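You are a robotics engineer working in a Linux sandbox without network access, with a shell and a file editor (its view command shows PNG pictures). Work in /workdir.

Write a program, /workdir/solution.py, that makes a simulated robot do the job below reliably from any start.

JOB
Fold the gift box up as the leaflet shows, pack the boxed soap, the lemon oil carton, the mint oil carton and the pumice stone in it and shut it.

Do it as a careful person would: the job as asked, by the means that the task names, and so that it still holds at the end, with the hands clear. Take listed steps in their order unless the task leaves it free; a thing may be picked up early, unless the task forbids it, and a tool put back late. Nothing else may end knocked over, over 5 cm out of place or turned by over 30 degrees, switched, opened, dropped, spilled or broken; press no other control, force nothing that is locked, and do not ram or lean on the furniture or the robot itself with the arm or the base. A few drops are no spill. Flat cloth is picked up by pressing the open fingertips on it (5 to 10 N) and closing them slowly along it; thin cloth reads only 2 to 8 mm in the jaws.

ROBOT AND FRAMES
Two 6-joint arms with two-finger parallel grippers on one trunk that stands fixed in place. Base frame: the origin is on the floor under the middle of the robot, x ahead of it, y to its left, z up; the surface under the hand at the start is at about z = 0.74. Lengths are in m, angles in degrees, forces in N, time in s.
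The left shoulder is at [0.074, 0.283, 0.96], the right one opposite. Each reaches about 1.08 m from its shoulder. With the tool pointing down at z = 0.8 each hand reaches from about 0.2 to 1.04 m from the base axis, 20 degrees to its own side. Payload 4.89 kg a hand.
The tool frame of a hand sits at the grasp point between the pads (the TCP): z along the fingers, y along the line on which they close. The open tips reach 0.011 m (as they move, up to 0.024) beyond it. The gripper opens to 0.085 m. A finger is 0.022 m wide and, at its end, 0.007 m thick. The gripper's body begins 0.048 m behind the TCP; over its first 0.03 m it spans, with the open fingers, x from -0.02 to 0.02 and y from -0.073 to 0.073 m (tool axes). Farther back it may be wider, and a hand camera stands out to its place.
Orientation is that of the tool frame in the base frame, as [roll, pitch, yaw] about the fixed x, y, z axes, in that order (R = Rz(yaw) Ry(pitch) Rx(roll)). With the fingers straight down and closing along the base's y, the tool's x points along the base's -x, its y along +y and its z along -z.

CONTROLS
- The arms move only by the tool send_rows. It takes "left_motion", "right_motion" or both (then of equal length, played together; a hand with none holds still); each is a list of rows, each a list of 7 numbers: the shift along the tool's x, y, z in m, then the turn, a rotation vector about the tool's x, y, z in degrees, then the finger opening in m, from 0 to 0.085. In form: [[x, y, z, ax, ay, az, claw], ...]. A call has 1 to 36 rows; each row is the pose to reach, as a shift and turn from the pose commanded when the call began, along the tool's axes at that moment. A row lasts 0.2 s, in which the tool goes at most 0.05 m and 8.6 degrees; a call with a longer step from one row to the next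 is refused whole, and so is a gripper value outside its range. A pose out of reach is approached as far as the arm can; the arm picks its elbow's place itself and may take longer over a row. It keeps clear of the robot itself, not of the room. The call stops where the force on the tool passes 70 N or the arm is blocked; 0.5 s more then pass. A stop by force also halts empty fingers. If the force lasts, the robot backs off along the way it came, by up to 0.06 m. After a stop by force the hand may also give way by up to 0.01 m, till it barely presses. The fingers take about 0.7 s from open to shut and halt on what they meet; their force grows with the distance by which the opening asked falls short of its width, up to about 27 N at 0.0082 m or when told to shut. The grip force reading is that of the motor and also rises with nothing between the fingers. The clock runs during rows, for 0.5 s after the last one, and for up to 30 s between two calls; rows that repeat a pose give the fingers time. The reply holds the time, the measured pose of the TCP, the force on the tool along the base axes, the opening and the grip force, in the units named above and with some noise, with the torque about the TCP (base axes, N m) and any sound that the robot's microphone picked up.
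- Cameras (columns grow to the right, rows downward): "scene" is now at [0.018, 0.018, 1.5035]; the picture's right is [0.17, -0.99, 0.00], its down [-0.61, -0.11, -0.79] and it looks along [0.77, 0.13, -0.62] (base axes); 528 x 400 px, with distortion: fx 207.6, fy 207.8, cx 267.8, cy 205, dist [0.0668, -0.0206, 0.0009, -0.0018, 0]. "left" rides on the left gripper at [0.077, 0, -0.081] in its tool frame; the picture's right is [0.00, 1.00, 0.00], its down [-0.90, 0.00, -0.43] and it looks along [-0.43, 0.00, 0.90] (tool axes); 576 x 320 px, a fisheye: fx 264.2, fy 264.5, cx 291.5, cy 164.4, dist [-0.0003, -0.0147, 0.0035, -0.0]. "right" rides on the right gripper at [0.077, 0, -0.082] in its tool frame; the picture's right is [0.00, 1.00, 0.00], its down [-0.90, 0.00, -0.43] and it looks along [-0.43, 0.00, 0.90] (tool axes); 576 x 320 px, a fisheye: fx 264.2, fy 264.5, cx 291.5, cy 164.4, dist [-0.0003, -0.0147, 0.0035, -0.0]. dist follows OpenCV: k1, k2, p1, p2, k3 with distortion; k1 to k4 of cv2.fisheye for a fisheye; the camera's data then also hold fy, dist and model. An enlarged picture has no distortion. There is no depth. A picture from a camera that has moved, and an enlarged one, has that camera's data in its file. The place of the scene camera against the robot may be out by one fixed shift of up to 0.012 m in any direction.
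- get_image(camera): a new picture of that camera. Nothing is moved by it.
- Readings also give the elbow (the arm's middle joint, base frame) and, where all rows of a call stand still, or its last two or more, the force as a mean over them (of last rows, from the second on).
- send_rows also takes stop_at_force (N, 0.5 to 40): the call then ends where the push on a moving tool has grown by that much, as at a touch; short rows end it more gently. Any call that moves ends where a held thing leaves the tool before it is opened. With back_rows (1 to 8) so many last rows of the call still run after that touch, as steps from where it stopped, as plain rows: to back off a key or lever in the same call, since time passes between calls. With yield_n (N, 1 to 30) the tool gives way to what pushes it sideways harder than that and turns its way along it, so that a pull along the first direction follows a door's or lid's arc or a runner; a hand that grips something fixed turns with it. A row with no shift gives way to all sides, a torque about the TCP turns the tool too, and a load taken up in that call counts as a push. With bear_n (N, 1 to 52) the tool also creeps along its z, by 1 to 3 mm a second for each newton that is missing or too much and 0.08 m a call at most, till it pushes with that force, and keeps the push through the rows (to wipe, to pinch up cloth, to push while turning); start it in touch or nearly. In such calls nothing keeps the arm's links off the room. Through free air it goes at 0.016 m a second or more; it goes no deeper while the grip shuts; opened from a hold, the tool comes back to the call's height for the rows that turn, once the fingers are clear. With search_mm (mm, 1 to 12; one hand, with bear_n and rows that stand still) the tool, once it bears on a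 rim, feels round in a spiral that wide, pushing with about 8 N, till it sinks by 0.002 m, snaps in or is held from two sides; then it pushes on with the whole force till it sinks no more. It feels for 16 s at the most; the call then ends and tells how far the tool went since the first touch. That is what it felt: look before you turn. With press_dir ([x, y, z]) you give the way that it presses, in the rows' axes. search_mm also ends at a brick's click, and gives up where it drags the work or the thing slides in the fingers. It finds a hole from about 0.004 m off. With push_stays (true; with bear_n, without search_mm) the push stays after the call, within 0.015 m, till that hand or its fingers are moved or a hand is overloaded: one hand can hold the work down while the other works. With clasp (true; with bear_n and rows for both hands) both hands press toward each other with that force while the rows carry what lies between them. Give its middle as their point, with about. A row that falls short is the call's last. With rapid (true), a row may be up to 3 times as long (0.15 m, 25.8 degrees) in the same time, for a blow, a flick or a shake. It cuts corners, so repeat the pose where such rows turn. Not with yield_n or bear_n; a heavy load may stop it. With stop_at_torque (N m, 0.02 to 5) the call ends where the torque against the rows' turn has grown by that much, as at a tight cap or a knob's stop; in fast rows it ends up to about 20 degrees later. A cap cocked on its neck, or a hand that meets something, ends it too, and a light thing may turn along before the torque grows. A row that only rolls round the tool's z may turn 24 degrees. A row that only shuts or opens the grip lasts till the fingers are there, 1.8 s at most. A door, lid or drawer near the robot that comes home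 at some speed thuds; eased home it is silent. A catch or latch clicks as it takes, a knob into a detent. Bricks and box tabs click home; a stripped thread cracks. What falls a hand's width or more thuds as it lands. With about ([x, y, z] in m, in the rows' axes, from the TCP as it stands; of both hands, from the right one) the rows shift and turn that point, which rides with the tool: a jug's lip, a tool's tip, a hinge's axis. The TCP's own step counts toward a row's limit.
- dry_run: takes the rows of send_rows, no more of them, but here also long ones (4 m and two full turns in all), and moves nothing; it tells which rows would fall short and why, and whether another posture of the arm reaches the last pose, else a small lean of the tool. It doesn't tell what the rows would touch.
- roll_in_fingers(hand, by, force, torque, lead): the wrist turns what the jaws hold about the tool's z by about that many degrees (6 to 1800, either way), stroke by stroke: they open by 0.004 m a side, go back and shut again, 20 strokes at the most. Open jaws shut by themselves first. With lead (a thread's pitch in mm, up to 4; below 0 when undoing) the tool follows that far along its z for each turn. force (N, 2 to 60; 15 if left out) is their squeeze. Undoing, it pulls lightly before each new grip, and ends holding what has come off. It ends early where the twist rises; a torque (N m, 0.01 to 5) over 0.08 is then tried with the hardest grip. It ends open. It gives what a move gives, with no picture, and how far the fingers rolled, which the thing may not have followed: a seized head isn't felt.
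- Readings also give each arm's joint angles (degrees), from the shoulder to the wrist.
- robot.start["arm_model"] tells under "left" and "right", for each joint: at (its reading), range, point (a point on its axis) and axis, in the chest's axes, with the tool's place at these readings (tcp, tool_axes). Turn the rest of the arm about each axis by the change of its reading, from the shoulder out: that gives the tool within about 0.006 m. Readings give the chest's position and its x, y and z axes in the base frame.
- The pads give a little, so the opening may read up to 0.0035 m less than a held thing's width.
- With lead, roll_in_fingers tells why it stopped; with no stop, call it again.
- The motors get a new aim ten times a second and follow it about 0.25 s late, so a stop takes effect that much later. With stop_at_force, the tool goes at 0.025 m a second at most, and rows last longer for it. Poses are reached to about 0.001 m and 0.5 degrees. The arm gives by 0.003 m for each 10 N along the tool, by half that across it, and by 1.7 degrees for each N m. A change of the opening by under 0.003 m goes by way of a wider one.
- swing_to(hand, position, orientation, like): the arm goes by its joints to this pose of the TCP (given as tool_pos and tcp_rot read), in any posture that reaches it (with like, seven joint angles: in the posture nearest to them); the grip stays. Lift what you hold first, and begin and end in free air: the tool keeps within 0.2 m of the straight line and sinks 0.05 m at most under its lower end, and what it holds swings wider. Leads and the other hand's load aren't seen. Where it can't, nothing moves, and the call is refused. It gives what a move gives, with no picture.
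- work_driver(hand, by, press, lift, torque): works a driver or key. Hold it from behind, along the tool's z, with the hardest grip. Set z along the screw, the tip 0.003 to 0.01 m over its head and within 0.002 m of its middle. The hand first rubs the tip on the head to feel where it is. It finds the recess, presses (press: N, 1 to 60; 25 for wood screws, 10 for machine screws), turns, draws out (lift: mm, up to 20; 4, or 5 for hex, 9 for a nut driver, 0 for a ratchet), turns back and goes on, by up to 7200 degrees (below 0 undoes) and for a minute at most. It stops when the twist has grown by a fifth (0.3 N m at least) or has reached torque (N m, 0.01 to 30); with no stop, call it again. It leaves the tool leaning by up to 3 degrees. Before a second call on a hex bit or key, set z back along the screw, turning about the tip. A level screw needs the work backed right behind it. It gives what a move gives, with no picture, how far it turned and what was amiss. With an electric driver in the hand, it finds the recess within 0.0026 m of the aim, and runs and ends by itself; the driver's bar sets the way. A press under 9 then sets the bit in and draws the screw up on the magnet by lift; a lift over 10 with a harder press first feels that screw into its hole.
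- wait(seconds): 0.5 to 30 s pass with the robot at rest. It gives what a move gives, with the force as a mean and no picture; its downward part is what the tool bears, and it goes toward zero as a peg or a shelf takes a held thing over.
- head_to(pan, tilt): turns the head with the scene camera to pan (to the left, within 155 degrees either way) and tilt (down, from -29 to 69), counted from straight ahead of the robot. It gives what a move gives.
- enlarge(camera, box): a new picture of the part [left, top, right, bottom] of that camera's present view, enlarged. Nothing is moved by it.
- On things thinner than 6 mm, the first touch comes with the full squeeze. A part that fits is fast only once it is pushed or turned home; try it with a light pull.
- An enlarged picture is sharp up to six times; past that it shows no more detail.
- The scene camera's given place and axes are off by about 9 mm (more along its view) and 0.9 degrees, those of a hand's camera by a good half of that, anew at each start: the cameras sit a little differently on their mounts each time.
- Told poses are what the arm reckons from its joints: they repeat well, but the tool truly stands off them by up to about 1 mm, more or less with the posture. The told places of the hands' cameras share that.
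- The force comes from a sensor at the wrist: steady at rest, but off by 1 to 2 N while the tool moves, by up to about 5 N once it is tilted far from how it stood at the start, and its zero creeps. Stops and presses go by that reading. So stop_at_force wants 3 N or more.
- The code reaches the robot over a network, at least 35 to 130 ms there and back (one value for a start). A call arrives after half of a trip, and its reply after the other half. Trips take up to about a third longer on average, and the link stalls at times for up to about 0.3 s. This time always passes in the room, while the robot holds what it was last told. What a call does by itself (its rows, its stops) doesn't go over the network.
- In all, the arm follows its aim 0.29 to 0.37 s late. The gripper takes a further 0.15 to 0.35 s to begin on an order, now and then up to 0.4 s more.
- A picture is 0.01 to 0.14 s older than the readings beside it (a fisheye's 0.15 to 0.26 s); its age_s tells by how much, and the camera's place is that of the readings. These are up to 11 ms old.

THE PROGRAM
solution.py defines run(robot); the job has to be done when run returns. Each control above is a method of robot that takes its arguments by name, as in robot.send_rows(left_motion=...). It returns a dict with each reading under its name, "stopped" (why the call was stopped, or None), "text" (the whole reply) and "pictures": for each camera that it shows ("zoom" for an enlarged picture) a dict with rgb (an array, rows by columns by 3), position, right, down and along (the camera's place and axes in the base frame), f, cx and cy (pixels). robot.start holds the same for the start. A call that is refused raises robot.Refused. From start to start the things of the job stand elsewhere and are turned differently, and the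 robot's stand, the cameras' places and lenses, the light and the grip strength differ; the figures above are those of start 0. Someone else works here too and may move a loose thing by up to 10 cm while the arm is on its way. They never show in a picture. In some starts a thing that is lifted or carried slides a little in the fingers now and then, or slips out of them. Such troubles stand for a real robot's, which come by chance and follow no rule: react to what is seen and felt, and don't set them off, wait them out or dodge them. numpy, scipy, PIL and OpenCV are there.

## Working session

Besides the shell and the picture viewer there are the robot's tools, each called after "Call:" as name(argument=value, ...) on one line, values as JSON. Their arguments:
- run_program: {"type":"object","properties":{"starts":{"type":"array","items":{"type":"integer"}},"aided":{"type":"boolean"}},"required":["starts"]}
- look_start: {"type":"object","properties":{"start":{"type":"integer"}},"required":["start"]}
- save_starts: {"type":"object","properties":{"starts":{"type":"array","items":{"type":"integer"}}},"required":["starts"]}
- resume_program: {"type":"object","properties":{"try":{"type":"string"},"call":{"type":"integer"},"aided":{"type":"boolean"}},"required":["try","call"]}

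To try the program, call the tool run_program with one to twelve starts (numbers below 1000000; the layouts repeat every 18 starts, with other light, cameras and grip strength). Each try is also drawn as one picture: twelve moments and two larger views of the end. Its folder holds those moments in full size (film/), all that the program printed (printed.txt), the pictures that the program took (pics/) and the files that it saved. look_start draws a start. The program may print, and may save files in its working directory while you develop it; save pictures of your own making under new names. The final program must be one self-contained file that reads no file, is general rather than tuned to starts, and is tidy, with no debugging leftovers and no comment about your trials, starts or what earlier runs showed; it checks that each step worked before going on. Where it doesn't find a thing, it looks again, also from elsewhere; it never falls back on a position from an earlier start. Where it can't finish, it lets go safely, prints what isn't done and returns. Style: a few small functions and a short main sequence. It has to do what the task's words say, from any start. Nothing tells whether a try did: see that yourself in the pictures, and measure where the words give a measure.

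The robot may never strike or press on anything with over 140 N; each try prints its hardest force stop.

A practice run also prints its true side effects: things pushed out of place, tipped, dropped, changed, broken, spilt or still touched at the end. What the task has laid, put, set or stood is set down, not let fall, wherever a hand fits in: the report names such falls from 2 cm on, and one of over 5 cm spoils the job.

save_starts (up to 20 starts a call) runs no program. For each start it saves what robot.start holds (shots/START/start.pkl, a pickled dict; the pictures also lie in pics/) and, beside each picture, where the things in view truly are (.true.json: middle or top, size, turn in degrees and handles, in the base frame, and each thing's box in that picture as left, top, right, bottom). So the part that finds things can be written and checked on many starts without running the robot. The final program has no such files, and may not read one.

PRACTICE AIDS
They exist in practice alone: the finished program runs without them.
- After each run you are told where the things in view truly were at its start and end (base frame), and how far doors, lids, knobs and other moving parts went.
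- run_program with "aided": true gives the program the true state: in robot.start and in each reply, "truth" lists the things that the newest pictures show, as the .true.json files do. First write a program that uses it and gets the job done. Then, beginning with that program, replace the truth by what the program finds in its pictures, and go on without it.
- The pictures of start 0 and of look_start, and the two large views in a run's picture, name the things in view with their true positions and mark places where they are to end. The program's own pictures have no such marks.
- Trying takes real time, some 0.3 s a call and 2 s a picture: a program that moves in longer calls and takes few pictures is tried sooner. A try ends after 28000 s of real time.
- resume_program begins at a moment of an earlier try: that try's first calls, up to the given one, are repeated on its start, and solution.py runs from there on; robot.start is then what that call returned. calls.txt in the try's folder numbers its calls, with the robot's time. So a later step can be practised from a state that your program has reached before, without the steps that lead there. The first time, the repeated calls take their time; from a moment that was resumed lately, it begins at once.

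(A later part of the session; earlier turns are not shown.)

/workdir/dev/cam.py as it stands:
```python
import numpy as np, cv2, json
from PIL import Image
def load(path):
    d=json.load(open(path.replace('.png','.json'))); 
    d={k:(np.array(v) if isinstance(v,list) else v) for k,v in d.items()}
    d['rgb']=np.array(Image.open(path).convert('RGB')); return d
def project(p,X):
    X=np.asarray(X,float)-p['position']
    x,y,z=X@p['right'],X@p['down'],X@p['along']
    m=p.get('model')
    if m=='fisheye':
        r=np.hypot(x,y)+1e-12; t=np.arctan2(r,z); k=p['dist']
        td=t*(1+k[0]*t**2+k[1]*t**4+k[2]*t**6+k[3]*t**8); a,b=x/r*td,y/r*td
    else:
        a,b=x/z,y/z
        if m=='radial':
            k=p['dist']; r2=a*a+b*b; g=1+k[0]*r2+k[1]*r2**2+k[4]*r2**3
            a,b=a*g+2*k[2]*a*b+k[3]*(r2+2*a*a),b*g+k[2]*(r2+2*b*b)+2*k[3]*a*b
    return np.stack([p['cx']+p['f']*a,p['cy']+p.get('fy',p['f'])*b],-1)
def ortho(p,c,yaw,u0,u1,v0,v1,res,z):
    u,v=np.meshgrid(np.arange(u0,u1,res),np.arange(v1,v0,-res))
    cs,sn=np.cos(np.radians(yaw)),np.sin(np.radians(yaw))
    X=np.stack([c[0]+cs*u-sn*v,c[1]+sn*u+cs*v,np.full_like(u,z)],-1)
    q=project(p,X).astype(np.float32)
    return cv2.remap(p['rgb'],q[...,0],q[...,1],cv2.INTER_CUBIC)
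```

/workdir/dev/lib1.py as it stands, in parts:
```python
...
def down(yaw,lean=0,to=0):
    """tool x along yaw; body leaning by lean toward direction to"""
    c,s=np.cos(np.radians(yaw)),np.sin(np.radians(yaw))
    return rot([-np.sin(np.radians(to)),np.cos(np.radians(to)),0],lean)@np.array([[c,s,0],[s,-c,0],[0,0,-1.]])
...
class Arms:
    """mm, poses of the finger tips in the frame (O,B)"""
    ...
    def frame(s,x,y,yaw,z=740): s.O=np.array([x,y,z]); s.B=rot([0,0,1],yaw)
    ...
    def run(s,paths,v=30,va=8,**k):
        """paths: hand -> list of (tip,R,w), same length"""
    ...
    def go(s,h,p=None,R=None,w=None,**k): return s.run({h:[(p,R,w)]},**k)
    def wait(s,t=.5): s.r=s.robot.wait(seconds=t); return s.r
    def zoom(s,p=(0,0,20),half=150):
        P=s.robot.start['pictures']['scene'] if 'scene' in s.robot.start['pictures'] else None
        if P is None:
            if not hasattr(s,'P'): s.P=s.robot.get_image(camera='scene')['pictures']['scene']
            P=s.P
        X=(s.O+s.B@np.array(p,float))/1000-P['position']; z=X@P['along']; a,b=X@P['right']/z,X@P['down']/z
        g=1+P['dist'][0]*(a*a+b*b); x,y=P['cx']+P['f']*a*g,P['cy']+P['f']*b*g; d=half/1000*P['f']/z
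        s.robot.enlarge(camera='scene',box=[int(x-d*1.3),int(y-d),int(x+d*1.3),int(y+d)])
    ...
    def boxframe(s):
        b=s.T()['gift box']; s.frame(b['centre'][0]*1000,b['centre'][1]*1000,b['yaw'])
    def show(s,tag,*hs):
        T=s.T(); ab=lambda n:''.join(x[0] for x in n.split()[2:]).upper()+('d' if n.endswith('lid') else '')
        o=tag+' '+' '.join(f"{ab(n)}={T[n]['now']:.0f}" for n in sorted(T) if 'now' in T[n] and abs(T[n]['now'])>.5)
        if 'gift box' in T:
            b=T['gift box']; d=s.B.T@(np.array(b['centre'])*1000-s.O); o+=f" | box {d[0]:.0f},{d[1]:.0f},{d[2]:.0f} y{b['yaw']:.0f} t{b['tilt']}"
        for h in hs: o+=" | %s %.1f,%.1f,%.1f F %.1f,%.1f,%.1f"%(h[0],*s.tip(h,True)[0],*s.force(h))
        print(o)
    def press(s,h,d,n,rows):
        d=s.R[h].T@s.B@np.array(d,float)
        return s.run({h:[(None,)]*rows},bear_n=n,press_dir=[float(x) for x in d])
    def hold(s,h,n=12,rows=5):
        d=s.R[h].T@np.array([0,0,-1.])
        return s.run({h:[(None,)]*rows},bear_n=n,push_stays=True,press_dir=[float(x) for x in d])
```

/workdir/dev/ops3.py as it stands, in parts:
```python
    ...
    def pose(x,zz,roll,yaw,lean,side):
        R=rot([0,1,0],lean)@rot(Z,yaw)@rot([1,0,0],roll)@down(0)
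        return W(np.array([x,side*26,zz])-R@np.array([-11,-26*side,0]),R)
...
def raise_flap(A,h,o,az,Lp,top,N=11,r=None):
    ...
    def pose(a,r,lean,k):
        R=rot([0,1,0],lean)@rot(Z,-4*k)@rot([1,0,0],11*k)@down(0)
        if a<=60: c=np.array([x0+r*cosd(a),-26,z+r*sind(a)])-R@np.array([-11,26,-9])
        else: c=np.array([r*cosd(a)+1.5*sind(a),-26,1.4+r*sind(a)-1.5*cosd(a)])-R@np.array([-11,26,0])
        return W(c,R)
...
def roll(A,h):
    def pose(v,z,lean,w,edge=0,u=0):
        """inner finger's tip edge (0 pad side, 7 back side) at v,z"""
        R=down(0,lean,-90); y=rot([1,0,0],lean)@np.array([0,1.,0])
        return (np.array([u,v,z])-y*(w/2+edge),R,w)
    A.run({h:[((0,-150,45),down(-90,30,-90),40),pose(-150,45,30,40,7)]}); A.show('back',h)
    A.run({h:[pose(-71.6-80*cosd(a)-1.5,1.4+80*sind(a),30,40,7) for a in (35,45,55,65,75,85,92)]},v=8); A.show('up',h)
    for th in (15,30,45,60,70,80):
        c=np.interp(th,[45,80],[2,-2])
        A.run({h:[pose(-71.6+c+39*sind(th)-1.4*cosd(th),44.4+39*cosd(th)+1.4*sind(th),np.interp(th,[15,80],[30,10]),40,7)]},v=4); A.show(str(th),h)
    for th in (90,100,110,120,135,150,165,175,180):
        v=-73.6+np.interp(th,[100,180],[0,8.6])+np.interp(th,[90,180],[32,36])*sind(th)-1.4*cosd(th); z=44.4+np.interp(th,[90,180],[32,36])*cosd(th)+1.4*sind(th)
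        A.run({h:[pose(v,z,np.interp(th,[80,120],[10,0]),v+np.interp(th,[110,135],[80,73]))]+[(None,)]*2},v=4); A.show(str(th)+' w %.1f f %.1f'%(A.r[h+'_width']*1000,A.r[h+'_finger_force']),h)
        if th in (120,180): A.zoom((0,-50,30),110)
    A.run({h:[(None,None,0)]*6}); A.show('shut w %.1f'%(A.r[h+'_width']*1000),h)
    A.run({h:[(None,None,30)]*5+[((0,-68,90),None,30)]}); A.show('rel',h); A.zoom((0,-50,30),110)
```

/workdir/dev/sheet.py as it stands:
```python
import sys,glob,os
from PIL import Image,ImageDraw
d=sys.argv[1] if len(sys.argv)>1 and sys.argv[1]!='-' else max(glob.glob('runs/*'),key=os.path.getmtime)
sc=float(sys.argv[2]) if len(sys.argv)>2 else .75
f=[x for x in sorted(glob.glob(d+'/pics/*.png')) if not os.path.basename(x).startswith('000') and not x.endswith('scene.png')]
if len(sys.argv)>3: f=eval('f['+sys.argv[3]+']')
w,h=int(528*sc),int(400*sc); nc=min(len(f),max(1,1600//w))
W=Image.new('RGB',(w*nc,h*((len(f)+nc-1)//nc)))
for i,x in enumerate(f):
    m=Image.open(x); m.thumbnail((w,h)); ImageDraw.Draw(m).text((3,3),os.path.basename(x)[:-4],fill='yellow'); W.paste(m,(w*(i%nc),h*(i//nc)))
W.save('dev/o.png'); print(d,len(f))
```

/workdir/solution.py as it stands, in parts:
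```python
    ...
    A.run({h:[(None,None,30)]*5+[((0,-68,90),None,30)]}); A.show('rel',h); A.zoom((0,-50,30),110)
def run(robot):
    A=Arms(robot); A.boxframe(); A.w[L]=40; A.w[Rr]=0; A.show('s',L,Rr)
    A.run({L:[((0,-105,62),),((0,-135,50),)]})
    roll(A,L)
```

Call:
resume_program(try="026_start13", call=64, aided=true)

```text
start 13: the program ran to its end; ended at 215 s after 24 calls; force stops 0; side effects: bath box is still touched; picture: runs/028_start13/film.png
truly, at the start (base frame, m): gift box middle [0.739, 0.205, 0.741], turned -79.0 degrees; boxed soap middle [0.951, -0.003, 0.762], turned -88.0 degrees; gift box inside top [0.74, 0.205, 0.743], turned -79.0 degrees; lemon oil carton middle [0.837, 0.001, 0.764], turned -8.0 degrees; mint oil carton middle [0.833, -0.094, 0.764], turned 3.0 degrees; pumice stone middle [0.948, -0.113, 0.76], turned -12.0 degrees; gift box inner wall middle [0.599, 0.178, 0.741], turned to -0.0 degrees (shut 90.0, open 0.0); gift box wall top middle [0.623, 0.183, 0.741], turned to -0.0 degrees (shut 90.0, open 0.0); gift box left front ear middle [0.624, 0.298, 0.741], turned to -0.0 degrees (shut 90.0, open 0.0); goods board middle [0.89, -0.051, 0.744], turned -92.0 degrees; gift box front wall middle [0.647, 0.187, 0.741], turned to -0.0 degrees (shut 90.0, open 0.0); gift box right front ear middle [0.666, 0.076, 0.741], turned to -0.0 degrees (shut 90.0, open 0.0); gift box right side middle [0.76, 0.094, 0.741], turned to 0.0 degrees (shut 90.0, open 0.0); gift box left side middle [0.717, 0.316, 0.741], turned to 0.0 degrees (shut 90.0, open 0.0); gift box right back ear middle [0.851, 0.111, 0.741], turned to 0.0 degrees (shut 90.0, open 0.0)
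truly, at the end (base frame, m): gift box middle [0.676, 0.2, 0.741], turned -86.0 degrees; boxed soap middle [0.951, -0.003, 0.762], turned -88.0 degrees; gift box inside top [0.677, 0.2, 0.743], turned -86.0 degrees; lemon oil carton middle [0.837, 0.001, 0.764], turned -8.0 degrees; mint oil carton middle [0.833, -0.094, 0.764], turned 3.0 degrees; pumice stone middle [0.948, -0.113, 0.76], turned -12.0 degrees; gift box right back ear middle [0.75, 0.136, 0.765], turned to 87.2 degrees (shut 90.0, open 0.0); gift box inner wall middle [0.599, 0.195, 0.792], turned to 43.8 degrees (shut 90.0, open 0.0); gift box right side middle [0.682, 0.107, 0.763], turned to 83.5 degrees (shut 90.0, open 0.0); gift box back wall middle [0.769, 0.207, 0.741], turned to 0.2 degrees (shut 90.0, open 0.0); gift box wall top middle [0.58, 0.193, 0.779], turned to 56.1 degrees (shut 90.0, open 0.0); gift box front wall middle [0.591, 0.194, 0.759], turned to 53.0 degrees (shut 90.0, open 0.0); gift box right front ear middle [0.611, 0.128, 0.766], turned to 85.8 degrees (shut 90.0, open 0.0); gift box left back ear middle [0.741, 0.275, 0.765], turned to 85.7 degrees (shut 90.0, open 0.0); gift box left front ear middle [0.601, 0.262, 0.766], turned to 85.3 degrees (shut 90.0, open 0.0); gift box left side middle [0.669, 0.294, 0.763], turned to 83.9 degrees (shut 90.0, open 0.0)
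truly, parts that move: gift box inner wall turns from 90 (shut) to 0 (open) degrees: -0 at the start, -0 to 75.1 on the way, 43.8 at the end; gift box wall top turns from 90 (shut) to 0 (open) degrees: -0 at the start, -0 to 99 on the way, 56.1 at the end; gift box left front ear turns from 90 (shut) to 0 (open) degrees: -0 at the start, -0 to 106.9 on the way, 85.3 at the end; gift box front wall turns from 90 (shut) to 0 (open) degrees: -0 at the start, -0 to 92.4 on the way, 53 at the end; gift box right front ear turns from 90 (shut) to 0 (open) degrees: -0 at the start, -0 to 106.6 on the way, 85.8 at the end; gift box right side turns from 90 (shut) to 0 (open) degrees: 0 at the start, 0 to 91.6 on the way, 83.5 at the end; gift box left side turns from 90 (shut) to 0 (open) degrees: 0 at the start, 0 to 91 on the way, 83.9 at the end; gift box right back ear turns from 90 (shut) to 0 (open) degrees: 0 at the start, 0 to 87.2 on the way, 87.2 at the end
2,-3.3,-1.3 | r 19.2,29.9,7.9 F 2.4,0.9,22.6
back FW=44 IW=1 LBE=86 LFE=85 LS=83 RBE=87 RFE=86 RS=82 WT=1 | box 0,0,1 y-86 t0 | l 0.3,-173.3,31.1 F -0.6,0.7,0.1
up FW=89 IW=3 LBE=86 LFE=89 LS=82 RBE=87 RFE=89 RS=82 WT=4 | box 0,0,1 y-86 t0 | l 0.6,-94.5,67.5 F -0.8,-0.5,-0.5
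15 FW=91 IW=7 LBE=86 LFE=91 LS=82 RBE=87 RFE=91 RS=82 WT=8 | box 0,0,1 y-86 t0 | l 0.2,-84.6,68.8 F -0.1,-2.0,-0.3
30 FW=92 IW=11 LBE=86 LFE=104 LS=82 RBE=87 RFE=104 RS=82 WT=13 | box 0,0,1 y-86 t0 | l 0.5,-76.4,68.7 F 0.6,-2.5,2.9
45 FW=92 IW=13 LBE=86 LFE=107 LS=82 RBE=87 RFE=106 RS=82 WT=23 | box 0,0,1 y-86 t0 | l 0.2,-68.0,65.9 F -1.3,-1.6,5.2
60 FW=92 IW=13 LBE=86 LFE=107 LS=82 RBE=87 RFE=106 RS=82 WT=33 | box 0,0,1 y-86 t0 | l 0.4,-64.3,61.1 F 1.0,-1.0,5.9
70 FW=92 IW=13 LBE=86 LFE=106 LS=82 RBE=87 RFE=106 RS=82 WT=46 | box 0,0,1 y-86 t0 | l 0.9,-61.9,56.4 F 1.4,-0.9,4.6
80 FW=92 IW=12 LBE=86 LFE=106 LS=82 RBE=87 RFE=106 RS=82 WT=60 | box 0,0,1 y-86 t0 | l 0.4,-61.4,50.7 F -0.3,-1.1,5.0
90 w 38.8 f 1.0 FW=92 IW=14 LBE=86 LFE=106 LS=84 RBE=87 RFE=107 RS=84 WT=67 | box 0,0,1 y-86 t0 | l 0.5,-59.9,48.0 F -1.0,-0.0,7.0
100 w 38.8 f 1.4 FW=91 IW=16 LBE=86 LFE=105 LS=88 RBE=87 RFE=105 RS=88 WT=77 | box 0,0,1 y-86 t0 | l 0.6,-59.1,42.6 F -0.8,0.6,7.1
110 w 38.8 f 1.0 FW=91 IW=14 LBE=86 LFE=96 LS=91 RBE=87 RFE=99 RS=91 WT=91 | box 0,0,1 y-86 t0 | l 0.7,-59.9,37.3 F -0.7,0.1,5.0
120 w 36.7 f 1.7 FW=91 IW=16 LBE=86 LFE=94 LS=91 RBE=87 RFE=95 RS=92 WT=98 | box 0,0,1 y-86 t0 | l 0.6,-57.9,32.6 F 1.7,1.0,6.7
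135 w 28.6 f 4.5 FW=91 IW=34 LBE=86 LFE=93 LS=91 RBE=87 RFE=94 RS=92 WT=99 | box 0,0,1 y-86 t0 | l 0.8,-59.2,27.7 F -1.6,-4.0,12.5
STOP stopped in row 4 (left hand): the held thing left the tool; the commanded pose is now the measured one
150 w 24.5 f 3.6 FW=90 IW=53 LBE=86 LFE=90 LS=91 RBE=87 RFE=90 RS=91 WT=97 | box 0,0,1 y-86 t0 | l 0.4,-61.1,17.1 F -0.6,-2.6,1.0
165 w 20.1 f 16.7 FW=89 IW=62 LBE=86 LFE=90 LS=90 RBE=87 RFE=90 RS=90 WT=96 | box 0,0,1 y-86 t0 | l 0.3,-63.7,16.6 F 0.9,-4.2,15.4
175 w 18.7 f 38.2 FW=88 IW=71 LBE=86 LFE=90 LS=89 RBE=87 RFE=90 RS=89 WT=90 | box 0,0,1 y-86 t0 | l 0.5,-64.3,16.8 F -0.2,-0.8,18.0
180 w 18.4 f 35.8 FW=88 IW=73 LBE=86 LFE=90 LS=89 RBE=87 RFE=90 RS=89 WT=88 | box 0,0,1 y-86 t0 | l 0.5,-64.5,16.9 F 1.8,1.5,18.3
shut w 18.0 FW=88 IW=75 LBE=86 LFE=90 LS=89 RBE=87 RFE=90 RS=89 WT=87 | box 0,0,1 y-86 t0 | l 0.4,-64.7,16.9 F 0.8,1.2,17.0
rel FW=53 IW=44 LBE=86 LFE=85 LS=84 RBE=87 RFE=86 RS=84 WT=56 | box 0,0,1 y-86 t0 | l 0.2,-67.7,89.5 F -0.2,0.5,-0.7
```

```bash
cd /workdir; d=$(ls -d runs/* | tail -1); python3 dev/sheet.py $d 1 -3:
```

```text
runs/028_start13 3
```

View /workdir/dev/o.png

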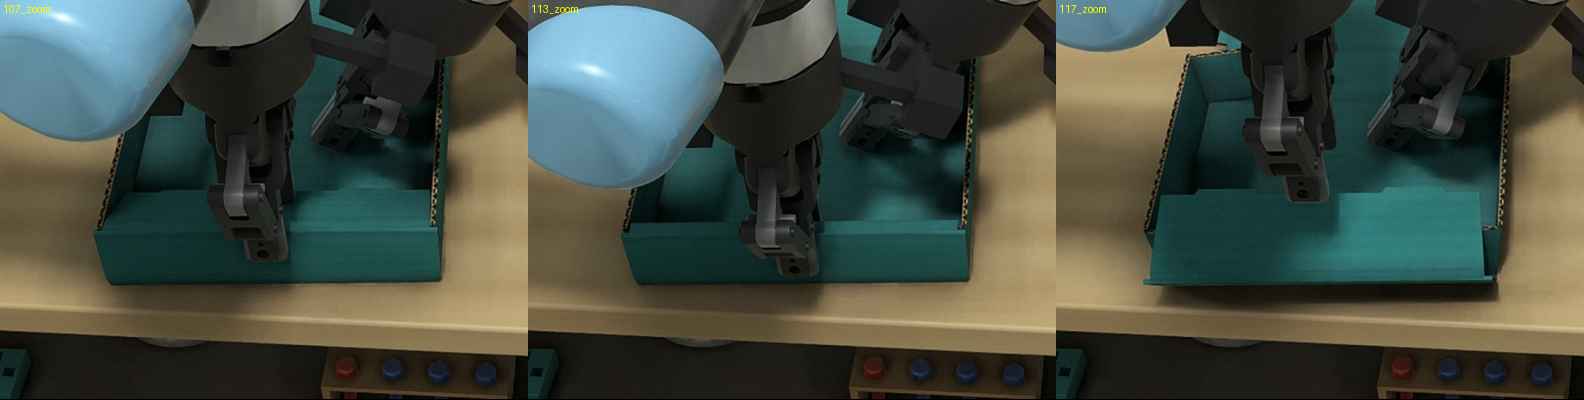

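```bash
cd /workdir; python3 - <<'E'
s=open('dev/ops3.py').read()
i=s.index("    for th in (90,100,110,120,135"); j=s.index("    A.run({h:[(None,None,0)]*6})")
s=s[:i]+"""    for v,z,lean,o in ((-42,44,8,80),(-42,38,4,80),(-42,32,0,80),(-42,26,0,77),(-43,20,0,75),(-44,15,0,74),(-48,13,0,73),(-52,13,0,73),(-56,14,0,73),(-60,15,0,73),(-64,16,0,73)):
        A.run({h:[pose(v,z,lean,v+o)]+[(None,)]*2},v=4); A.show(f'{v} {z}'+' w %.1f f %.1f'%(A.r[h+'_width']*1000,A.r[h+'_finger_force']),h)
    A.zoom((0,-50,30),110)
"""+s[j:]
open('dev/ops3.py','w').write(s)
s=open('solution.py').read(); open('dev/m2.py','w').write(s[s.index('def run(robot)'):])
E
cat dev/lib1.py dev/ops3.py dev/m2.py > solution.py
```

```text
(no output)
```

Call:
resume_program(try="026_start13", call=64, aided=true)

```text
start 13: the program ran to its end; ended at 218 s after 25 calls; force stops 0; side effects: bath box is still touched; picture: runs/029_start13/film.png
truly, at the start (base frame, m): gift box middle [0.739, 0.205, 0.741], turned -79.0 degrees; boxed soap middle [0.951, -0.003, 0.762], turned -88.0 degrees; gift box inside top [0.74, 0.205, 0.743], turned -79.0 degrees; lemon oil carton middle [0.837, 0.001, 0.764], turned -8.0 degrees; mint oil carton middle [0.833, -0.094, 0.764], turned 3.0 degrees; pumice stone middle [0.948, -0.113, 0.76], turned -12.0 degrees; gift box inner wall middle [0.599, 0.178, 0.741], turned to -0.0 degrees (shut 90.0, open 0.0); gift box wall top middle [0.623, 0.183, 0.741], turned to -0.0 degrees (shut 90.0, open 0.0); gift box left front ear middle [0.624, 0.298, 0.741], turned to -0.0 degrees (shut 90.0, open 0.0); goods board middle [0.89, -0.051, 0.744], turned -92.0 degrees; gift box front wall middle [0.647, 0.187, 0.741], turned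 to -0.0 degrees (shut 90.0, open 0.0); gift box right front ear middle [0.666, 0.076, 0.741], turned to -0.0 degrees (shut 90.0, open 0.0); gift box right side middle [0.76, 0.094, 0.741], turned to 0.0 degrees (shut 90.0, open 0.0); gift box left side middle [0.717, 0.316, 0.741], turned to 0.0 degrees (shut 90.0, open 0.0); gift box right back ear middle [0.851, 0.111, 0.741], turned to 0.0 degrees (shut 90.0, open 0.0)
truly, at the end (base frame, m): gift box middle [0.676, 0.2, 0.741], turned -86.0 degrees; boxed soap middle [0.951, -0.003, 0.762], turned -88.0 degrees; gift box inside top [0.677, 0.2, 0.743], turned -86.0 degrees; lemon oil carton middle [0.837, 0.001, 0.764], turned -8.0 degrees; mint oil carton middle [0.833, -0.094, 0.764], turned 3.0 degrees; pumice stone middle [0.948, -0.113, 0.76], turned -12.0 degrees; gift box right back ear middle [0.75, 0.138, 0.763], turned to 87.2 degrees (shut 90.0, open 0.0); gift box right side middle [0.682, 0.108, 0.763], turned to 88.3 degrees (shut 90.0, open 0.0); gift box wall top middle [0.607, 0.195, 0.785], turned to 75.7 degrees (shut 90.0, open 0.0); gift box back wall middle [0.769, 0.207, 0.741], turned to 0.2 degrees (shut 90.0, open 0.0); gift box inner wall middle [0.611, 0.196, 0.765], turned to 103.1 degrees (shut 90.0, open 0.0); gift box front wall middle [0.604, 0.195, 0.763], turned to 89.5 degrees (shut 90.0, open 0.0); gift box right front ear middle [0.612, 0.13, 0.764], turned to 89.5 degrees (shut 90.0, open 0.0); gift box left back ear middle [0.741, 0.273, 0.764], turned to 85.7 degrees (shut 90.0, open 0.0); gift box left side middle [0.669, 0.292, 0.763], turned to 88.3 degrees (shut 90.0, open 0.0); gift box lid middle [0.856, 0.213, 0.742], turned to -0.1 degrees (shut 90.0, open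 0.0)
truly, parts that move: gift box inner wall turns from 90 (shut) to 0 (open) degrees: -0 at the start, -0 to 109.3 on the way, 103.1 at the end; gift box wall top turns from 90 (shut) to 0 (open) degrees: -0 at the start, -0 to 97.6 on the way, 75.7 at the end; gift box left front ear turns from 90 (shut) to 0 (open) degrees: -0 at the start, -0 to 107.2 on the way, 89.5 at the end; gift box front wall turns from 90 (shut) to 0 (open) degrees: -0 at the start, -0 to 92.4 on the way, 89.5 at the end; gift box right front ear turns from 90 (shut) to 0 (open) degrees: -0 at the start, -0 to 106.2 on the way, 89.5 at the end; gift box right side turns from 90 (shut) to 0 (open) degrees: 0 at the start, 0 to 90.2 on the way, 88.3 at the end; gift box left side turns from 90 (shut) to 0 (open) degrees: 0 at the start, 0 to 90.2 on the way, 88.3 at the end; gift box right back ear turns from 90 (shut) to 0 (open) degrees: 0 at the start, 0 to 87.2 on the way, 87.2 at the end
 LBE=86 LFE=91 LS=82 RBE=87 RFE=91 RS=82 WT=8 | box 0,0,1 y-86 t0 | l 0.4,-84.7,69.6 F 0.9,-2.1,0.6
30 FW=92 IW=11 LBE=86 LFE=105 LS=82 RBE=87 RFE=104 RS=82 WT=14 | box 0,0,1 y-86 t0 | l 0.8,-76.8,68.4 F -1.4,-2.4,3.5
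45 FW=92 IW=13 LBE=86 LFE=107 LS=82 RBE=87 RFE=106 RS=82 WT=25 | box 0,0,1 y-86 t0 | l 0.5,-68.6,65.5 F -0.4,-1.9,4.6
60 FW=92 IW=13 LBE=86 LFE=107 LS=82 RBE=87 RFE=106 RS=82 WT=41 | box 0,0,1 y-86 t0 | l 0.5,-63.8,59.9 F -0.8,-1.7,4.1
70 FW=92 IW=13 LBE=86 LFE=106 LS=82 RBE=87 RFE=106 RS=82 WT=52 | box 0,0,1 y-86 t0 | l 0.7,-62.1,55.2 F -0.9,-0.8,3.6
80 FW=92 IW=15 LBE=86 LFE=102 LS=82 RBE=87 RFE=102 RS=82 WT=59 | box 0,0,1 y-86 t0 | l 0.6,-61.1,51.8 F -0.4,-1.3,6.9
-42 44 w 38.4 f 2.0 FW=91 IW=26 LBE=86 LFE=101 LS=84 RBE=87 RFE=101 RS=84 WT=63 | box 0,0,1 y-86 t0 | l 0.5,-59.0,45.2 F -0.7,2.1,5.5
-42 38 w 38.4 f 1.6 FW=91 IW=38 LBE=86 LFE=100 LS=86 RBE=87 RFE=100 RS=86 WT=63 | box 0,0,1 y-86 t0 | l 0.5,-59.8,41.0 F -0.5,0.7,9.0
-42 32 w 38.1 f 0.6 FW=91 IW=38 LBE=86 LFE=95 LS=88 RBE=87 RFE=95 RS=88 WT=77 | box 0,0,1 y-86 t0 | l 0.6,-60.6,35.0 F -1.2,0.3,5.6
-42 26 w 35.4 f 0.3 FW=91 IW=35 LBE=86 LFE=94 LS=89 RBE=87 RFE=94 RS=89 WT=90 | box 0,0,1 y-86 t0 | l 1.2,-59.1,28.2 F 0.0,0.3,4.3
-43 20 w 32.3 f 1.3 FW=89 IW=36 LBE=86 LFE=91 LS=90 RBE=87 RFE=91 RS=90 WT=97 | box 0,0,1 y-86 t0 | l 0.7,-58.1,22.2 F -0.3,1.0,5.0
-44 15 w 30.3 f 3.6 FW=89 IW=44 LBE=86 LFE=90 LS=90 RBE=87 RFE=90 RS=90 WT=98 | box 0,0,1 y-86 t0 | l 0.8,-58.4,16.7 F 1.6,1.4,3.8
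-48 13 w 24.5 f 5.8 FW=90 IW=54 LBE=86 LFE=90 LS=90 RBE=87 RFE=90 RS=90 WT=98 | box 0,0,1 y-86 t0 | l 0.7,-61.3,15.5 F -0.6,-3.5,6.8
STOP stopped in row 3 (left hand): the held thing left the tool; the commanded pose is now the measured one
-52 13 w 22.1 f 3.2 FW=89 IW=62 LBE=86 LFE=90 LS=90 RBE=87 RFE=90 RS=90 WT=94 | box 0,0,1 y-86 t0 | l 0.1,-62.4,14.3 F 0.4,-1.9,0.5
-56 14 w 20.4 f 17.3 FW=88 IW=68 LBE=86 LFE=90 LS=89 RBE=87 RFE=90 RS=89 WT=92 | box 0,0,1 y-86 t0 | l -0.0,-63.6,14.5 F -0.3,1.6,1.0
-60 15 w 17.7 f 24.1 FW=88 IW=81 LBE=86 LFE=90 LS=89 RBE=87 RFE=90 RS=89 WT=84 | box 0,0,1 y-86 t0 | l 0.2,-64.9,14.9 F -0.2,3.9,0.1
-64 16 w 10.5 f 8.8 FW=90 IW=108 LBE=86 LFE=90 LS=88 RBE=87 RFE=90 RS=88 WT=70 | box 0,0,1 y-86 t0 | l 0.2,-68.1,16.4 F -0.0,1.4,-0.4
shut w 9.2 FW=90 IW=109 LBE=86 LFE=90 LS=88 RBE=87 RFE=90 RS=88 WT=71 | box 0,0,1 y-86 t0 | l 0.1,-68.7,16.1 F -2.0,0.3,0.4
rel FW=90 IW=103 LBE=86 LFE=90 LS=88 RBE=87 RFE=90 RS=88 WT=76 | box 0,0,1 y-86 t0 | l -0.2,-67.4,90.1 F 0.0,0.1,-0.6
```

```bash
cd /workdir
grep -n '>>' runs/029_start13/printed.txt; tail -4 runs/029_start13/calls.txt
cat dev/lib1.py > solution.py; cat >> solution.py <<'E'
def run(robot):
    A=Arms(robot); A.boxframe(); A.w[L]=30; A.w[Rr]=0; A.show('s',L,Rr)
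    A.go(L,(0,-68,60),down(-90),0); A.go(L,(0,-68,50))
    for n in (5,10,20):
        A.press(L,(0,0,-1),n,15); A.show(f'{n}',L); print([l for l in A.r['text'].split('\n') if 'sound' in l or 'click' in l], A.r.keys() if n==5 else '')
    A.go(L,(0,-68,120)); A.wait(2); A.show('rel'); A.go(L,(-200,-68,120)); A.zoom((0,-30,20),110)
E
```

```text
86 212.8 s enlarge
87 215.1 s send_rows
88 218.0 s send_rows
89 218.1 s enlarge
```

Call:
resume_program(try="029_start13", call=89, aided=true)

```text
start 13: the program ran to its end; ended at 240 s after 10 calls; force stops 0; side effects: bath box is still touched; picture: runs/030_start13/film.png
truly, at the start (base frame, m): gift box middle [0.739, 0.205, 0.741], turned -79.0 degrees; boxed soap middle [0.951, -0.003, 0.762], turned -88.0 degrees; gift box inside top [0.74, 0.205, 0.743], turned -79.0 degrees; lemon oil carton middle [0.837, 0.001, 0.764], turned -8.0 degrees; mint oil carton middle [0.833, -0.094, 0.764], turned 3.0 degrees; pumice stone middle [0.948, -0.113, 0.76], turned -12.0 degrees; gift box inner wall middle [0.599, 0.178, 0.741], turned to -0.0 degrees (shut 90.0, open 0.0); gift box wall top middle [0.623, 0.183, 0.741], turned to -0.0 degrees (shut 90.0, open 0.0); gift box left front ear middle [0.624, 0.298, 0.741], turned to -0.0 degrees (shut 90.0, open 0.0); goods board middle [0.89, -0.051, 0.744], turned -92.0 degrees; gift box front wall middle [0.647, 0.187, 0.741], turned to -0.0 degrees (shut 90.0, open 0.0); gift box right front ear middle [0.666, 0.076, 0.741], turned to -0.0 degrees (shut 90.0, open 0.0); gift box right side middle [0.76, 0.094, 0.741], turned to 0.0 degrees (shut 90.0, open 0.0); gift box left side middle [0.717, 0.316, 0.741], turned to 0.0 degrees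 (shut 90.0, open 0.0); gift box right back ear middle [0.851, 0.111, 0.741], turned to 0.0 degrees (shut 90.0, open 0.0)
truly, at the end (base frame, m): gift box middle [0.676, 0.2, 0.741], turned -86.0 degrees; boxed soap middle [0.951, -0.003, 0.762], turned -88.0 degrees; gift box inside top [0.677, 0.2, 0.743], turned -86.0 degrees; lemon oil carton middle [0.837, 0.001, 0.764], turned -8.0 degrees; mint oil carton middle [0.833, -0.094, 0.764], turned 3.0 degrees; pumice stone middle [0.948, -0.113, 0.76], turned -12.0 degrees; gift box right back ear middle [0.75, 0.138, 0.763], turned to 87.2 degrees (shut 90.0, open 0.0); gift box right side middle [0.682, 0.108, 0.763], turned to 88.9 degrees (shut 90.0, open 0.0); gift box back wall middle [0.769, 0.207, 0.741], turned to 0.2 degrees (shut 90.0, open 0.0); gift box inner wall middle [0.611, 0.195, 0.764], turned to 93.0 degrees (shut 90.0, open 0.0); gift box wall top middle [0.607, 0.195, 0.785], turned to 86.1 degrees (shut 90.0, open 0.0); gift box front wall middle [0.604, 0.195, 0.763], turned to 89.3 degrees (shut 90.0, open 0.0); gift box left back ear middle [0.741, 0.273, 0.763], turned to 85.6 degrees (shut 90.0, open 0.0); gift box left side middle [0.669, 0.292, 0.763], turned to 88.9 degrees (shut 90.0, open 0.0); gift box lid middle [0.857, 0.213, 0.742], turned to -0.2 degrees (shut 90.0, open 0.0); gift box right lid wing middle [0.867, 0.111, 0.742], turned to 0.0 degrees (shut 90.0, open 0.0)
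truly, parts that move: gift box inner wall turns from 90 (shut) to 0 (open) degrees: -0 at the start, -0 to 109.3 on the way, 93 at the end; gift box wall top turns from 90 (shut) to 0 (open) degrees: -0 at the start, -0 to 97.6 on the way, 86.1 at the end; gift box left front ear turns from 90 (shut) to 0 (open) degrees: -0 at the start, -0 to 107.2 on the way, 89.5 at the end; gift box front wall turns from 90 (shut) to 0 (open) degrees: -0 at the start, -0 to 92.4 on the way, 89.3 at the end; gift box right front ear turns from 90 (shut) to 0 (open) degrees: -0 at the start, -0 to 106.2 on the way, 89.5 at the end; gift box right side turns from 90 (shut) to 0 (open) degrees: 0 at the start, 0 to 90.2 on the way, 88.9 at the end; gift box left side turns from 90 (shut) to 0 (open) degrees: 0 at the start, 0 to 90.2 on the way, 88.9 at the end; gift box right back ear turns from 90 (shut) to 0 (open) degrees: 0 at the start, 0 to 87.2 on the way, 87.2 at the end
s FW=90 IW=103 LBE=86 LFE=90 LS=88 RBE=87 RFE=90 RS=88 WT=76 | box 0,0,1 y-86 t0 | l 0.0,-67.4,89.7 F -0.1,-0.1,-0.5 | r 19.4,29.6,7.9 F 2.7,1.0,21.4
  >> ['heard: click, click']
5 FW=90 IW=98 LBE=86 LFE=90 LS=89 RBE=87 RFE=90 RS=89 WT=81 | box 0,0,1 y-86 t0 | l -0.6,-67.8,46.7 F -0.5,-1.8,5.0
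['heard: click, click'] dict_keys(['stopped', 'text', 't', 'left_tool_pos', 'left_tcp_rot', 'left_ft_force', 'left_mean force', 'left_ft_torque', 'left_width', 'left_finger_force', 'left_joint angles', 'left_elbow', 'right_tool_pos', 'right_tcp_rot', 'right_ft_force', 'right_mean force', 'right_still pressing with', 'right_ft_torque', 'right_width', 'right_finger_force', 'right_joint angles', 'right_elbow', "left joints allow a turn about the tool's z of", 'chest position', 'chest axes', 'head pan, tilt', 'heard', 'truth', 'pictures'])
10 FW=90 IW=98 LBE=86 LFE=91 LS=89 RBE=87 RFE=91 RS=89 WT=81 | box 0,0,1 y-86 t0 | l -0.5,-67.3,46.5 F -1.0,-1.4,9.1
[] 
20 FW=91 IW=93 LBE=86 LFE=91 LS=89 RBE=87 RFE=91 RS=89 WT=86 | box 0,0,1 y-86 t0 | l -0.3,-66.7,45.4 F -2.0,-1.8,20.0
[] 
rel FW=89 IW=93 LBE=86 LFE=90 LS=89 RBE=87 RFE=90 RS=89 WT=86 | box 0,0,1 y-86 t0
```

```bash
cd /workdir; d=$(ls -d runs/* | tail -1); python3 dev/sheet.py $d 1.5 -1:
```

```text
runs/030_start13 1
```

View /workdir/dev/o.png

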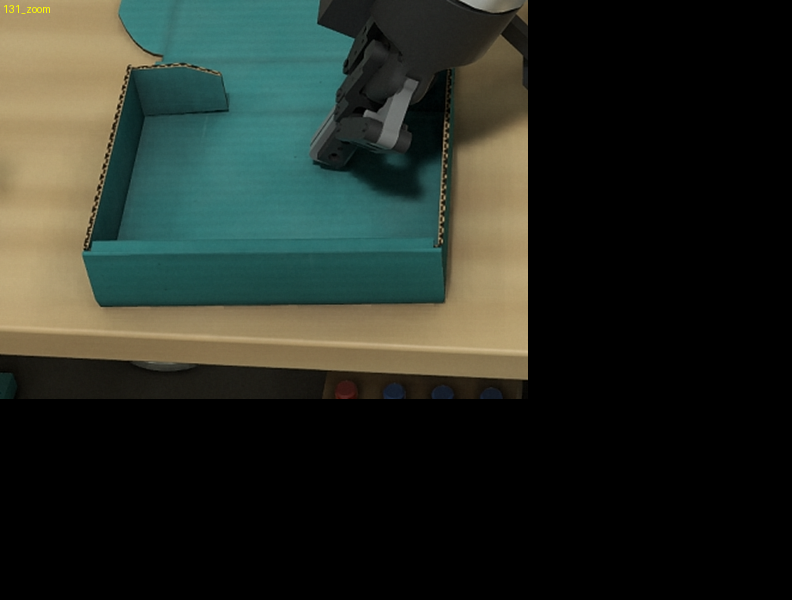

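```bash
cd /workdir
tail -1 runs/030_start13/calls.txt; cat dev/lay.py; python3 dev/lay.py | tail -20
```

```text
99 240.4 s enlarge
import sys; sys.path.insert(0,'dev')
from cam import *
W=Image.new('RGB',(6*320,3*330))
for i in range(18):
    p=load(f'shots/{i}/pics/000_scene.png')
    # image: right = -y, up = +x
    o=np.ascontiguousarray(ortho(p,(0,0),-90,-.9,.7,-0.15,1.5,.005,.74)) if i!=9 else np.ascontiguousarray(ortho(p,(0,0),-90,-.6,1.,-0.15,1.5,.005,.74))
    u0=-.9 if i!=9 else -.6
    px=lambda x,y:(int((-y-u0)/.005),int((1.5-x)/.005))
    for s in (1,-1): cv2.circle(o,px(.06,s*.42),int(.927/.005),(255,0,0) if s<0 else (0,0,255),1)
    for x in (.5,.6,1.0): cv2.line(o,px(x,1),px(x,-1),(255,255,0),1)
    cv2.line(o,px(0,0),px(1.5,0),(255,255,0),1)
    cv2.putText(o,str(i),(5,20),0,.7,(255,255,255),2)
    W.paste(Image.fromarray(o),(320*(i%6),330*(i//6)))
W.save('dev/o.png')
```

View /workdir/dev/o.png

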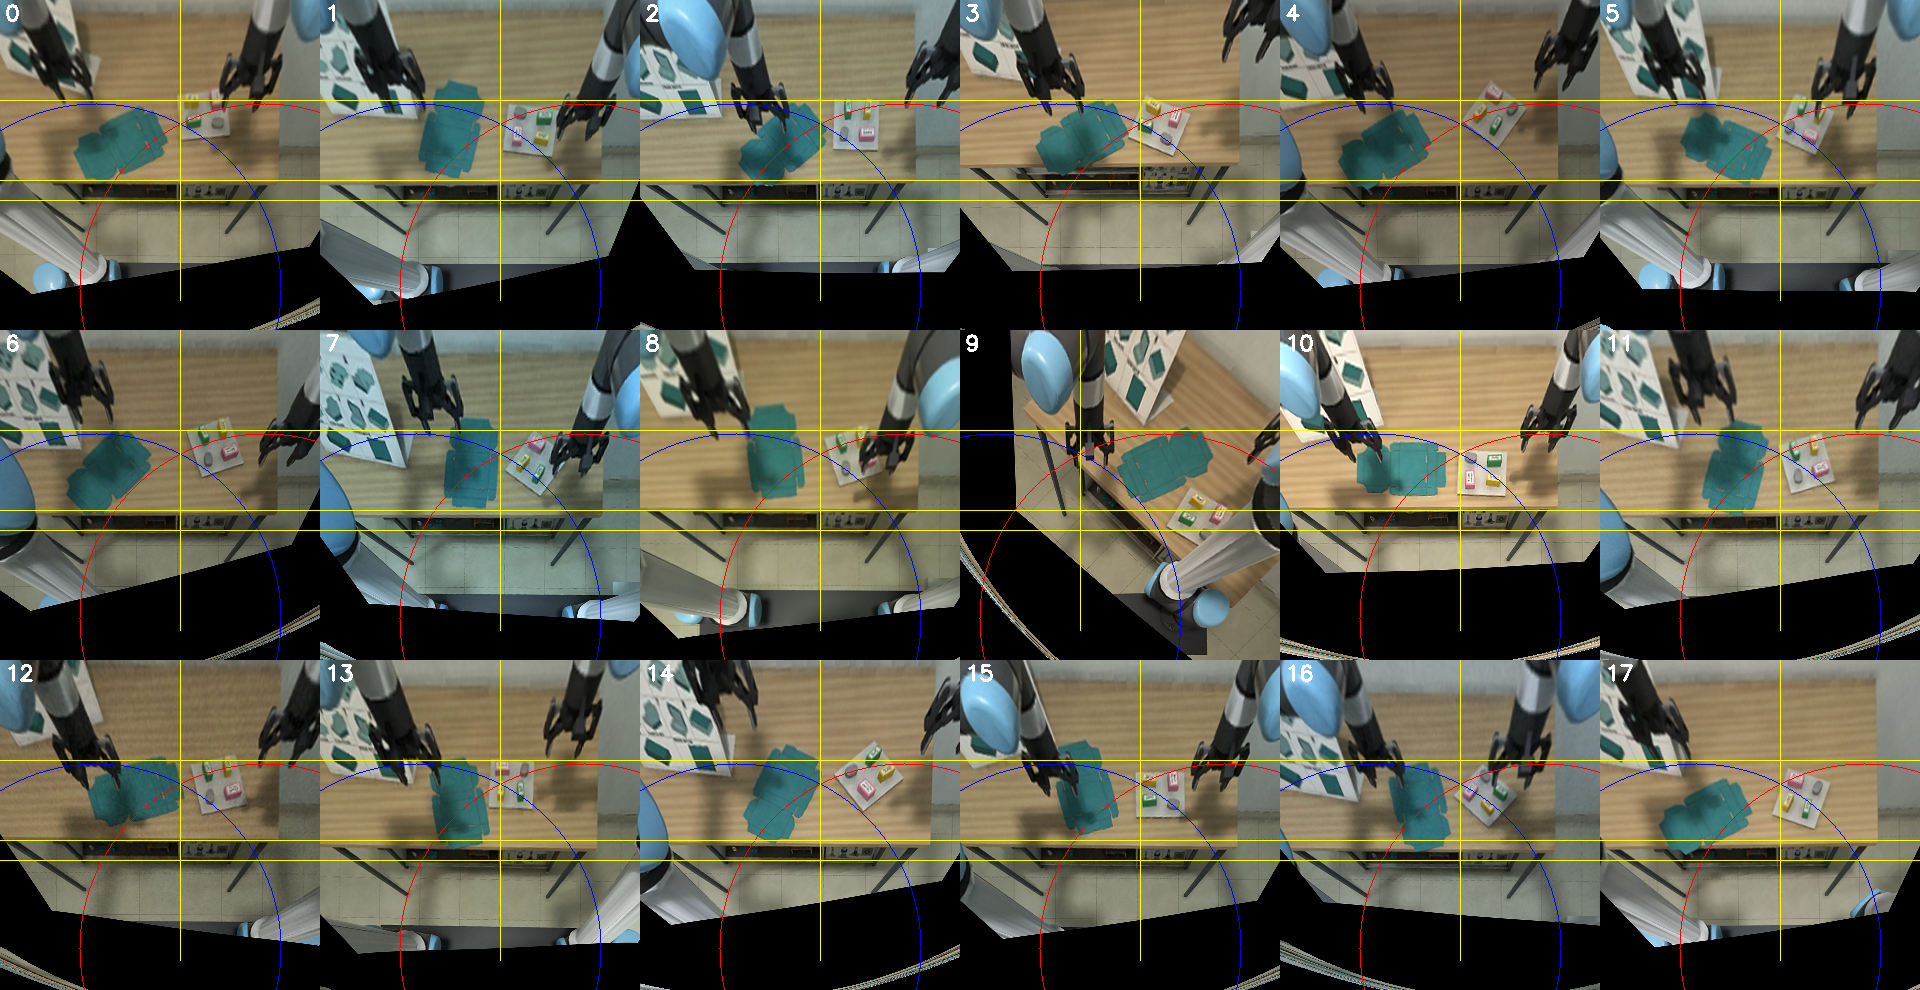

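```bash
cd /workdir
cat dev/lib1.py dev/ops3.py > solution.py; cat >> solution.py <<'E'
def run(robot):
    A=Arms(robot); A.boxframe(); A.w[L]=0; A.w[Rr]=0; A.show('s',L,Rr)
    A.run({L:[((-300,-50,200),down(-90),40)],Rr:[((20,30,100),)]})
    A.run({Rr:[((0,-68,100),down(0),35),((0,-68,20),)]}); A.run({Rr:[(None,None,0)]*6})
    A.frame(690,170,0)
    A.run({Rr:[((0,-68,22),down(0),0)]},v=10,va=4); A.run({Rr:[((0,-68,20),None,35)]*4+[((0,-68,100),)]})
    A.boxframe(); A.show('turned')
    A.run({Rr:[((0,150,120),down(-90,30,-90),0),((0,180,14),)]}); A.hold(Rr,22)
    A.run({L:[((160,190,120),down(0),40)]})
    raise_flap(A,L,(87,191,0),0,35,135,6)
    A.run({L:[((160,290,150),down(45),40),((0,340,150),down(90)),((-160,290,150),down(135)),((-160,190,120),down(180))]})
    raise_flap(A,L,(-87,191,0),180,35,135,6)
    A.run({L:[((-160,290,120),down(135),40),((0,310,120),down(90))]})
    raise_flap(A,L,(0,247.5,0),90,34.5,150,9)
    A.run({L:[((0,300,150),)],Rr:[((0,100,120),)]}); A.zoom((0,120,20),170)
E
```

```text
(no output)
```

Call:
resume_program(try="030_start13", call=99, aided=true)

```text
start 13: the program crashed; ended at 271 s after 11 calls; force stops 0; side effects: bath box lid is still touched; picture: runs/031_start13/film.png
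truly, at the start (base frame, m): gift box middle [0.739, 0.205, 0.741], turned -79.0 degrees; boxed soap middle [0.951, -0.003, 0.762], turned -88.0 degrees; gift box inside top [0.74, 0.205, 0.743], turned -79.0 degrees; lemon oil carton middle [0.837, 0.001, 0.764], turned -8.0 degrees; mint oil carton middle [0.833, -0.094, 0.764], turned 3.0 degrees; pumice stone middle [0.948, -0.113, 0.76], turned -12.0 degrees; gift box inner wall middle [0.599, 0.178, 0.741], turned to -0.0 degrees (shut 90.0, open 0.0); gift box wall top middle [0.623, 0.183, 0.741], turned to -0.0 degrees (shut 90.0, open 0.0); gift box left front ear middle [0.624, 0.298, 0.741], turned to -0.0 degrees (shut 90.0, open 0.0); goods board middle [0.89, -0.051, 0.744], turned -92.0 degrees; gift box front wall middle [0.647, 0.187, 0.741], turned to -0.0 degrees (shut 90.0, open 0.0); gift box right front ear middle [0.666, 0.076, 0.741], turned to -0.0 degrees (shut 90.0, open 0.0); gift box right side middle [0.76, 0.094, 0.741], turned to 0.0 degrees (shut 90.0, open 0.0); gift box left side middle [0.717, 0.316, 0.741], turned to 0.0 degrees (shut 90.0, open 0.0); gift box right back ear middle [0.851, 0.111, 0.741], turned to 0.0 degrees (shut 90.0, open 0.0)
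truly, at the end (base frame, m): gift box middle [0.69, 0.17, 0.741], turned 0.0 degrees; boxed soap middle [0.951, -0.003, 0.762], turned -88.0 degrees; gift box inside top [0.69, 0.172, 0.743], turned 0.0 degrees; lemon oil carton middle [0.837, 0.001, 0.764], turned -8.0 degrees; pumice stone middle [0.948, -0.113, 0.76], turned -12.0 degrees; gift box lid middle [0.69, 0.352, 0.741], turned to 0.1 degrees (shut 90.0, open 0.0); gift box back wall middle [0.69, 0.264, 0.741], turned to -0.1 degrees (shut 90.0, open 0.0); gift box right lid wing middle [0.793, 0.354, 0.741], turned to 0.2 degrees (shut 90.0, open 0.0); gift box lid flap middle [0.69, 0.435, 0.741], turned to 0.1 degrees (shut 90.0, open 0.0); gift box left lid wing middle [0.587, 0.354, 0.741], turned to 0.1 degrees (shut 90.0, open 0.0); gift box right back ear middle [0.757, 0.24, 0.763], turned to 87.1 degrees (shut 90.0, open 0.0); gift box left back ear middle [0.622, 0.24, 0.763], turned to 85.6 degrees (shut 90.0, open 0.0); gift box right side middle [0.782, 0.17, 0.763], turned to 88.9 degrees (shut 90.0, open 0.0); gift box left side middle [0.598, 0.17, 0.763], turned to 88.9 degrees (shut 90.0, open 0.0); gift box inner wall middle [0.69, 0.106, 0.764], turned to 93.4 degrees (shut 90.0, open 0.0); gift box wall top middle [0.69, 0.102, 0.785], turned to 85.6 degrees (shut 90.0, open 0.0)
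truly, parts that move: gift box inner wall turns from 90 (shut) to 0 (open) degrees: -0 at the start, -0 to 103.1 on the way, 93.4 at the end; gift box wall top turns from 90 (shut) to 0 (open) degrees: -0 at the start, -0 to 86.3 on the way, 85.6 at the end; gift box left front ear turns from 90 (shut) to 0 (open) degrees: -0 at the start, -0 to -0 on the way, -0 at the end; gift box front wall turns from 90 (shut) to 0 (open) degrees: -0 at the start, -0 to 90.6 on the way, 89.3 at the end; gift box right front ear turns from 90 (shut) to 0 (open) degrees: -0 at the start, -0 to -0 on the way, -0 at the end; gift box right side turns from 90 (shut) to 0 (open) degrees: 0 at the start, 0 to 88.9 on the way, 88.9 at the end; gift box left side turns from 90 (shut) to 0 (open) degrees: 0 at the start, 0 to 88.9 on the way, 88.9 at the end; gift box right back ear turns from 90 (shut) to 0 (open) degrees: 0 at the start, 0 to 87.2 on the way, 87.1 at the end
s FW=89 IW=93 LBE=86 LS=89 RBE=87 RS=89 WT=86 | box 0,0,1 y-86 t0 | l -199.8,-67.5,118.7 F 0.0,0.2,-0.3 | r 19.5,29.7,7.8 F 4.4,-1.6,22.7
turned FW=89 IW=93 LBE=86 LS=89 RBE=87 RS=89 WT=86 | box 0,0,2 y0 t0
  >> ['left hand out of reach, approached as far as the arm can: row 2 (row 2: joint 6 at its end (1 is at the shoulder); short by 0.017 m and 3.0 degrees)']
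Traceback (most recent call last):
  File "solution.py", line 160, in run
    raise_flap(A,L,(87,191,0),0,35,135,6)
    ~~~~~~~~~~^^^^^^^^^^^^^^^^^^^^^^^^^^^
  File "solution.py", line 107, in raise_flap
    W,e,z=lift(A,h,o,az,Lp); r=r or Lp-9
          ~~~~^^^^^^^^^^^^^
  File "solution.py", line 94, in lift
    A.run({h:[W((x0,0,-3),R0)]},stop_at_force=3,v=3)
    ~~~~~^^^^^^^^^^^^^^^^^^^^^^^^^^^^^^^^^^^^^^^^^^^
  File "solution.py", line 41, in run
    s.r=s.robot.send_rows(**m,**k)
        ~~~~~~~~~~~~~~~~~^^^^^^^^^
Refused: row 1 steps farther than a row can; nothing moved
```

```bash
cd /workdir; d=$(ls -d runs/* | tail -1); python3 dev/sheet.py $d 1.5 -1:; tail -1 $d/calls.txt
```

```text
runs/031_start13 1
109 271.0 s send_rows
```

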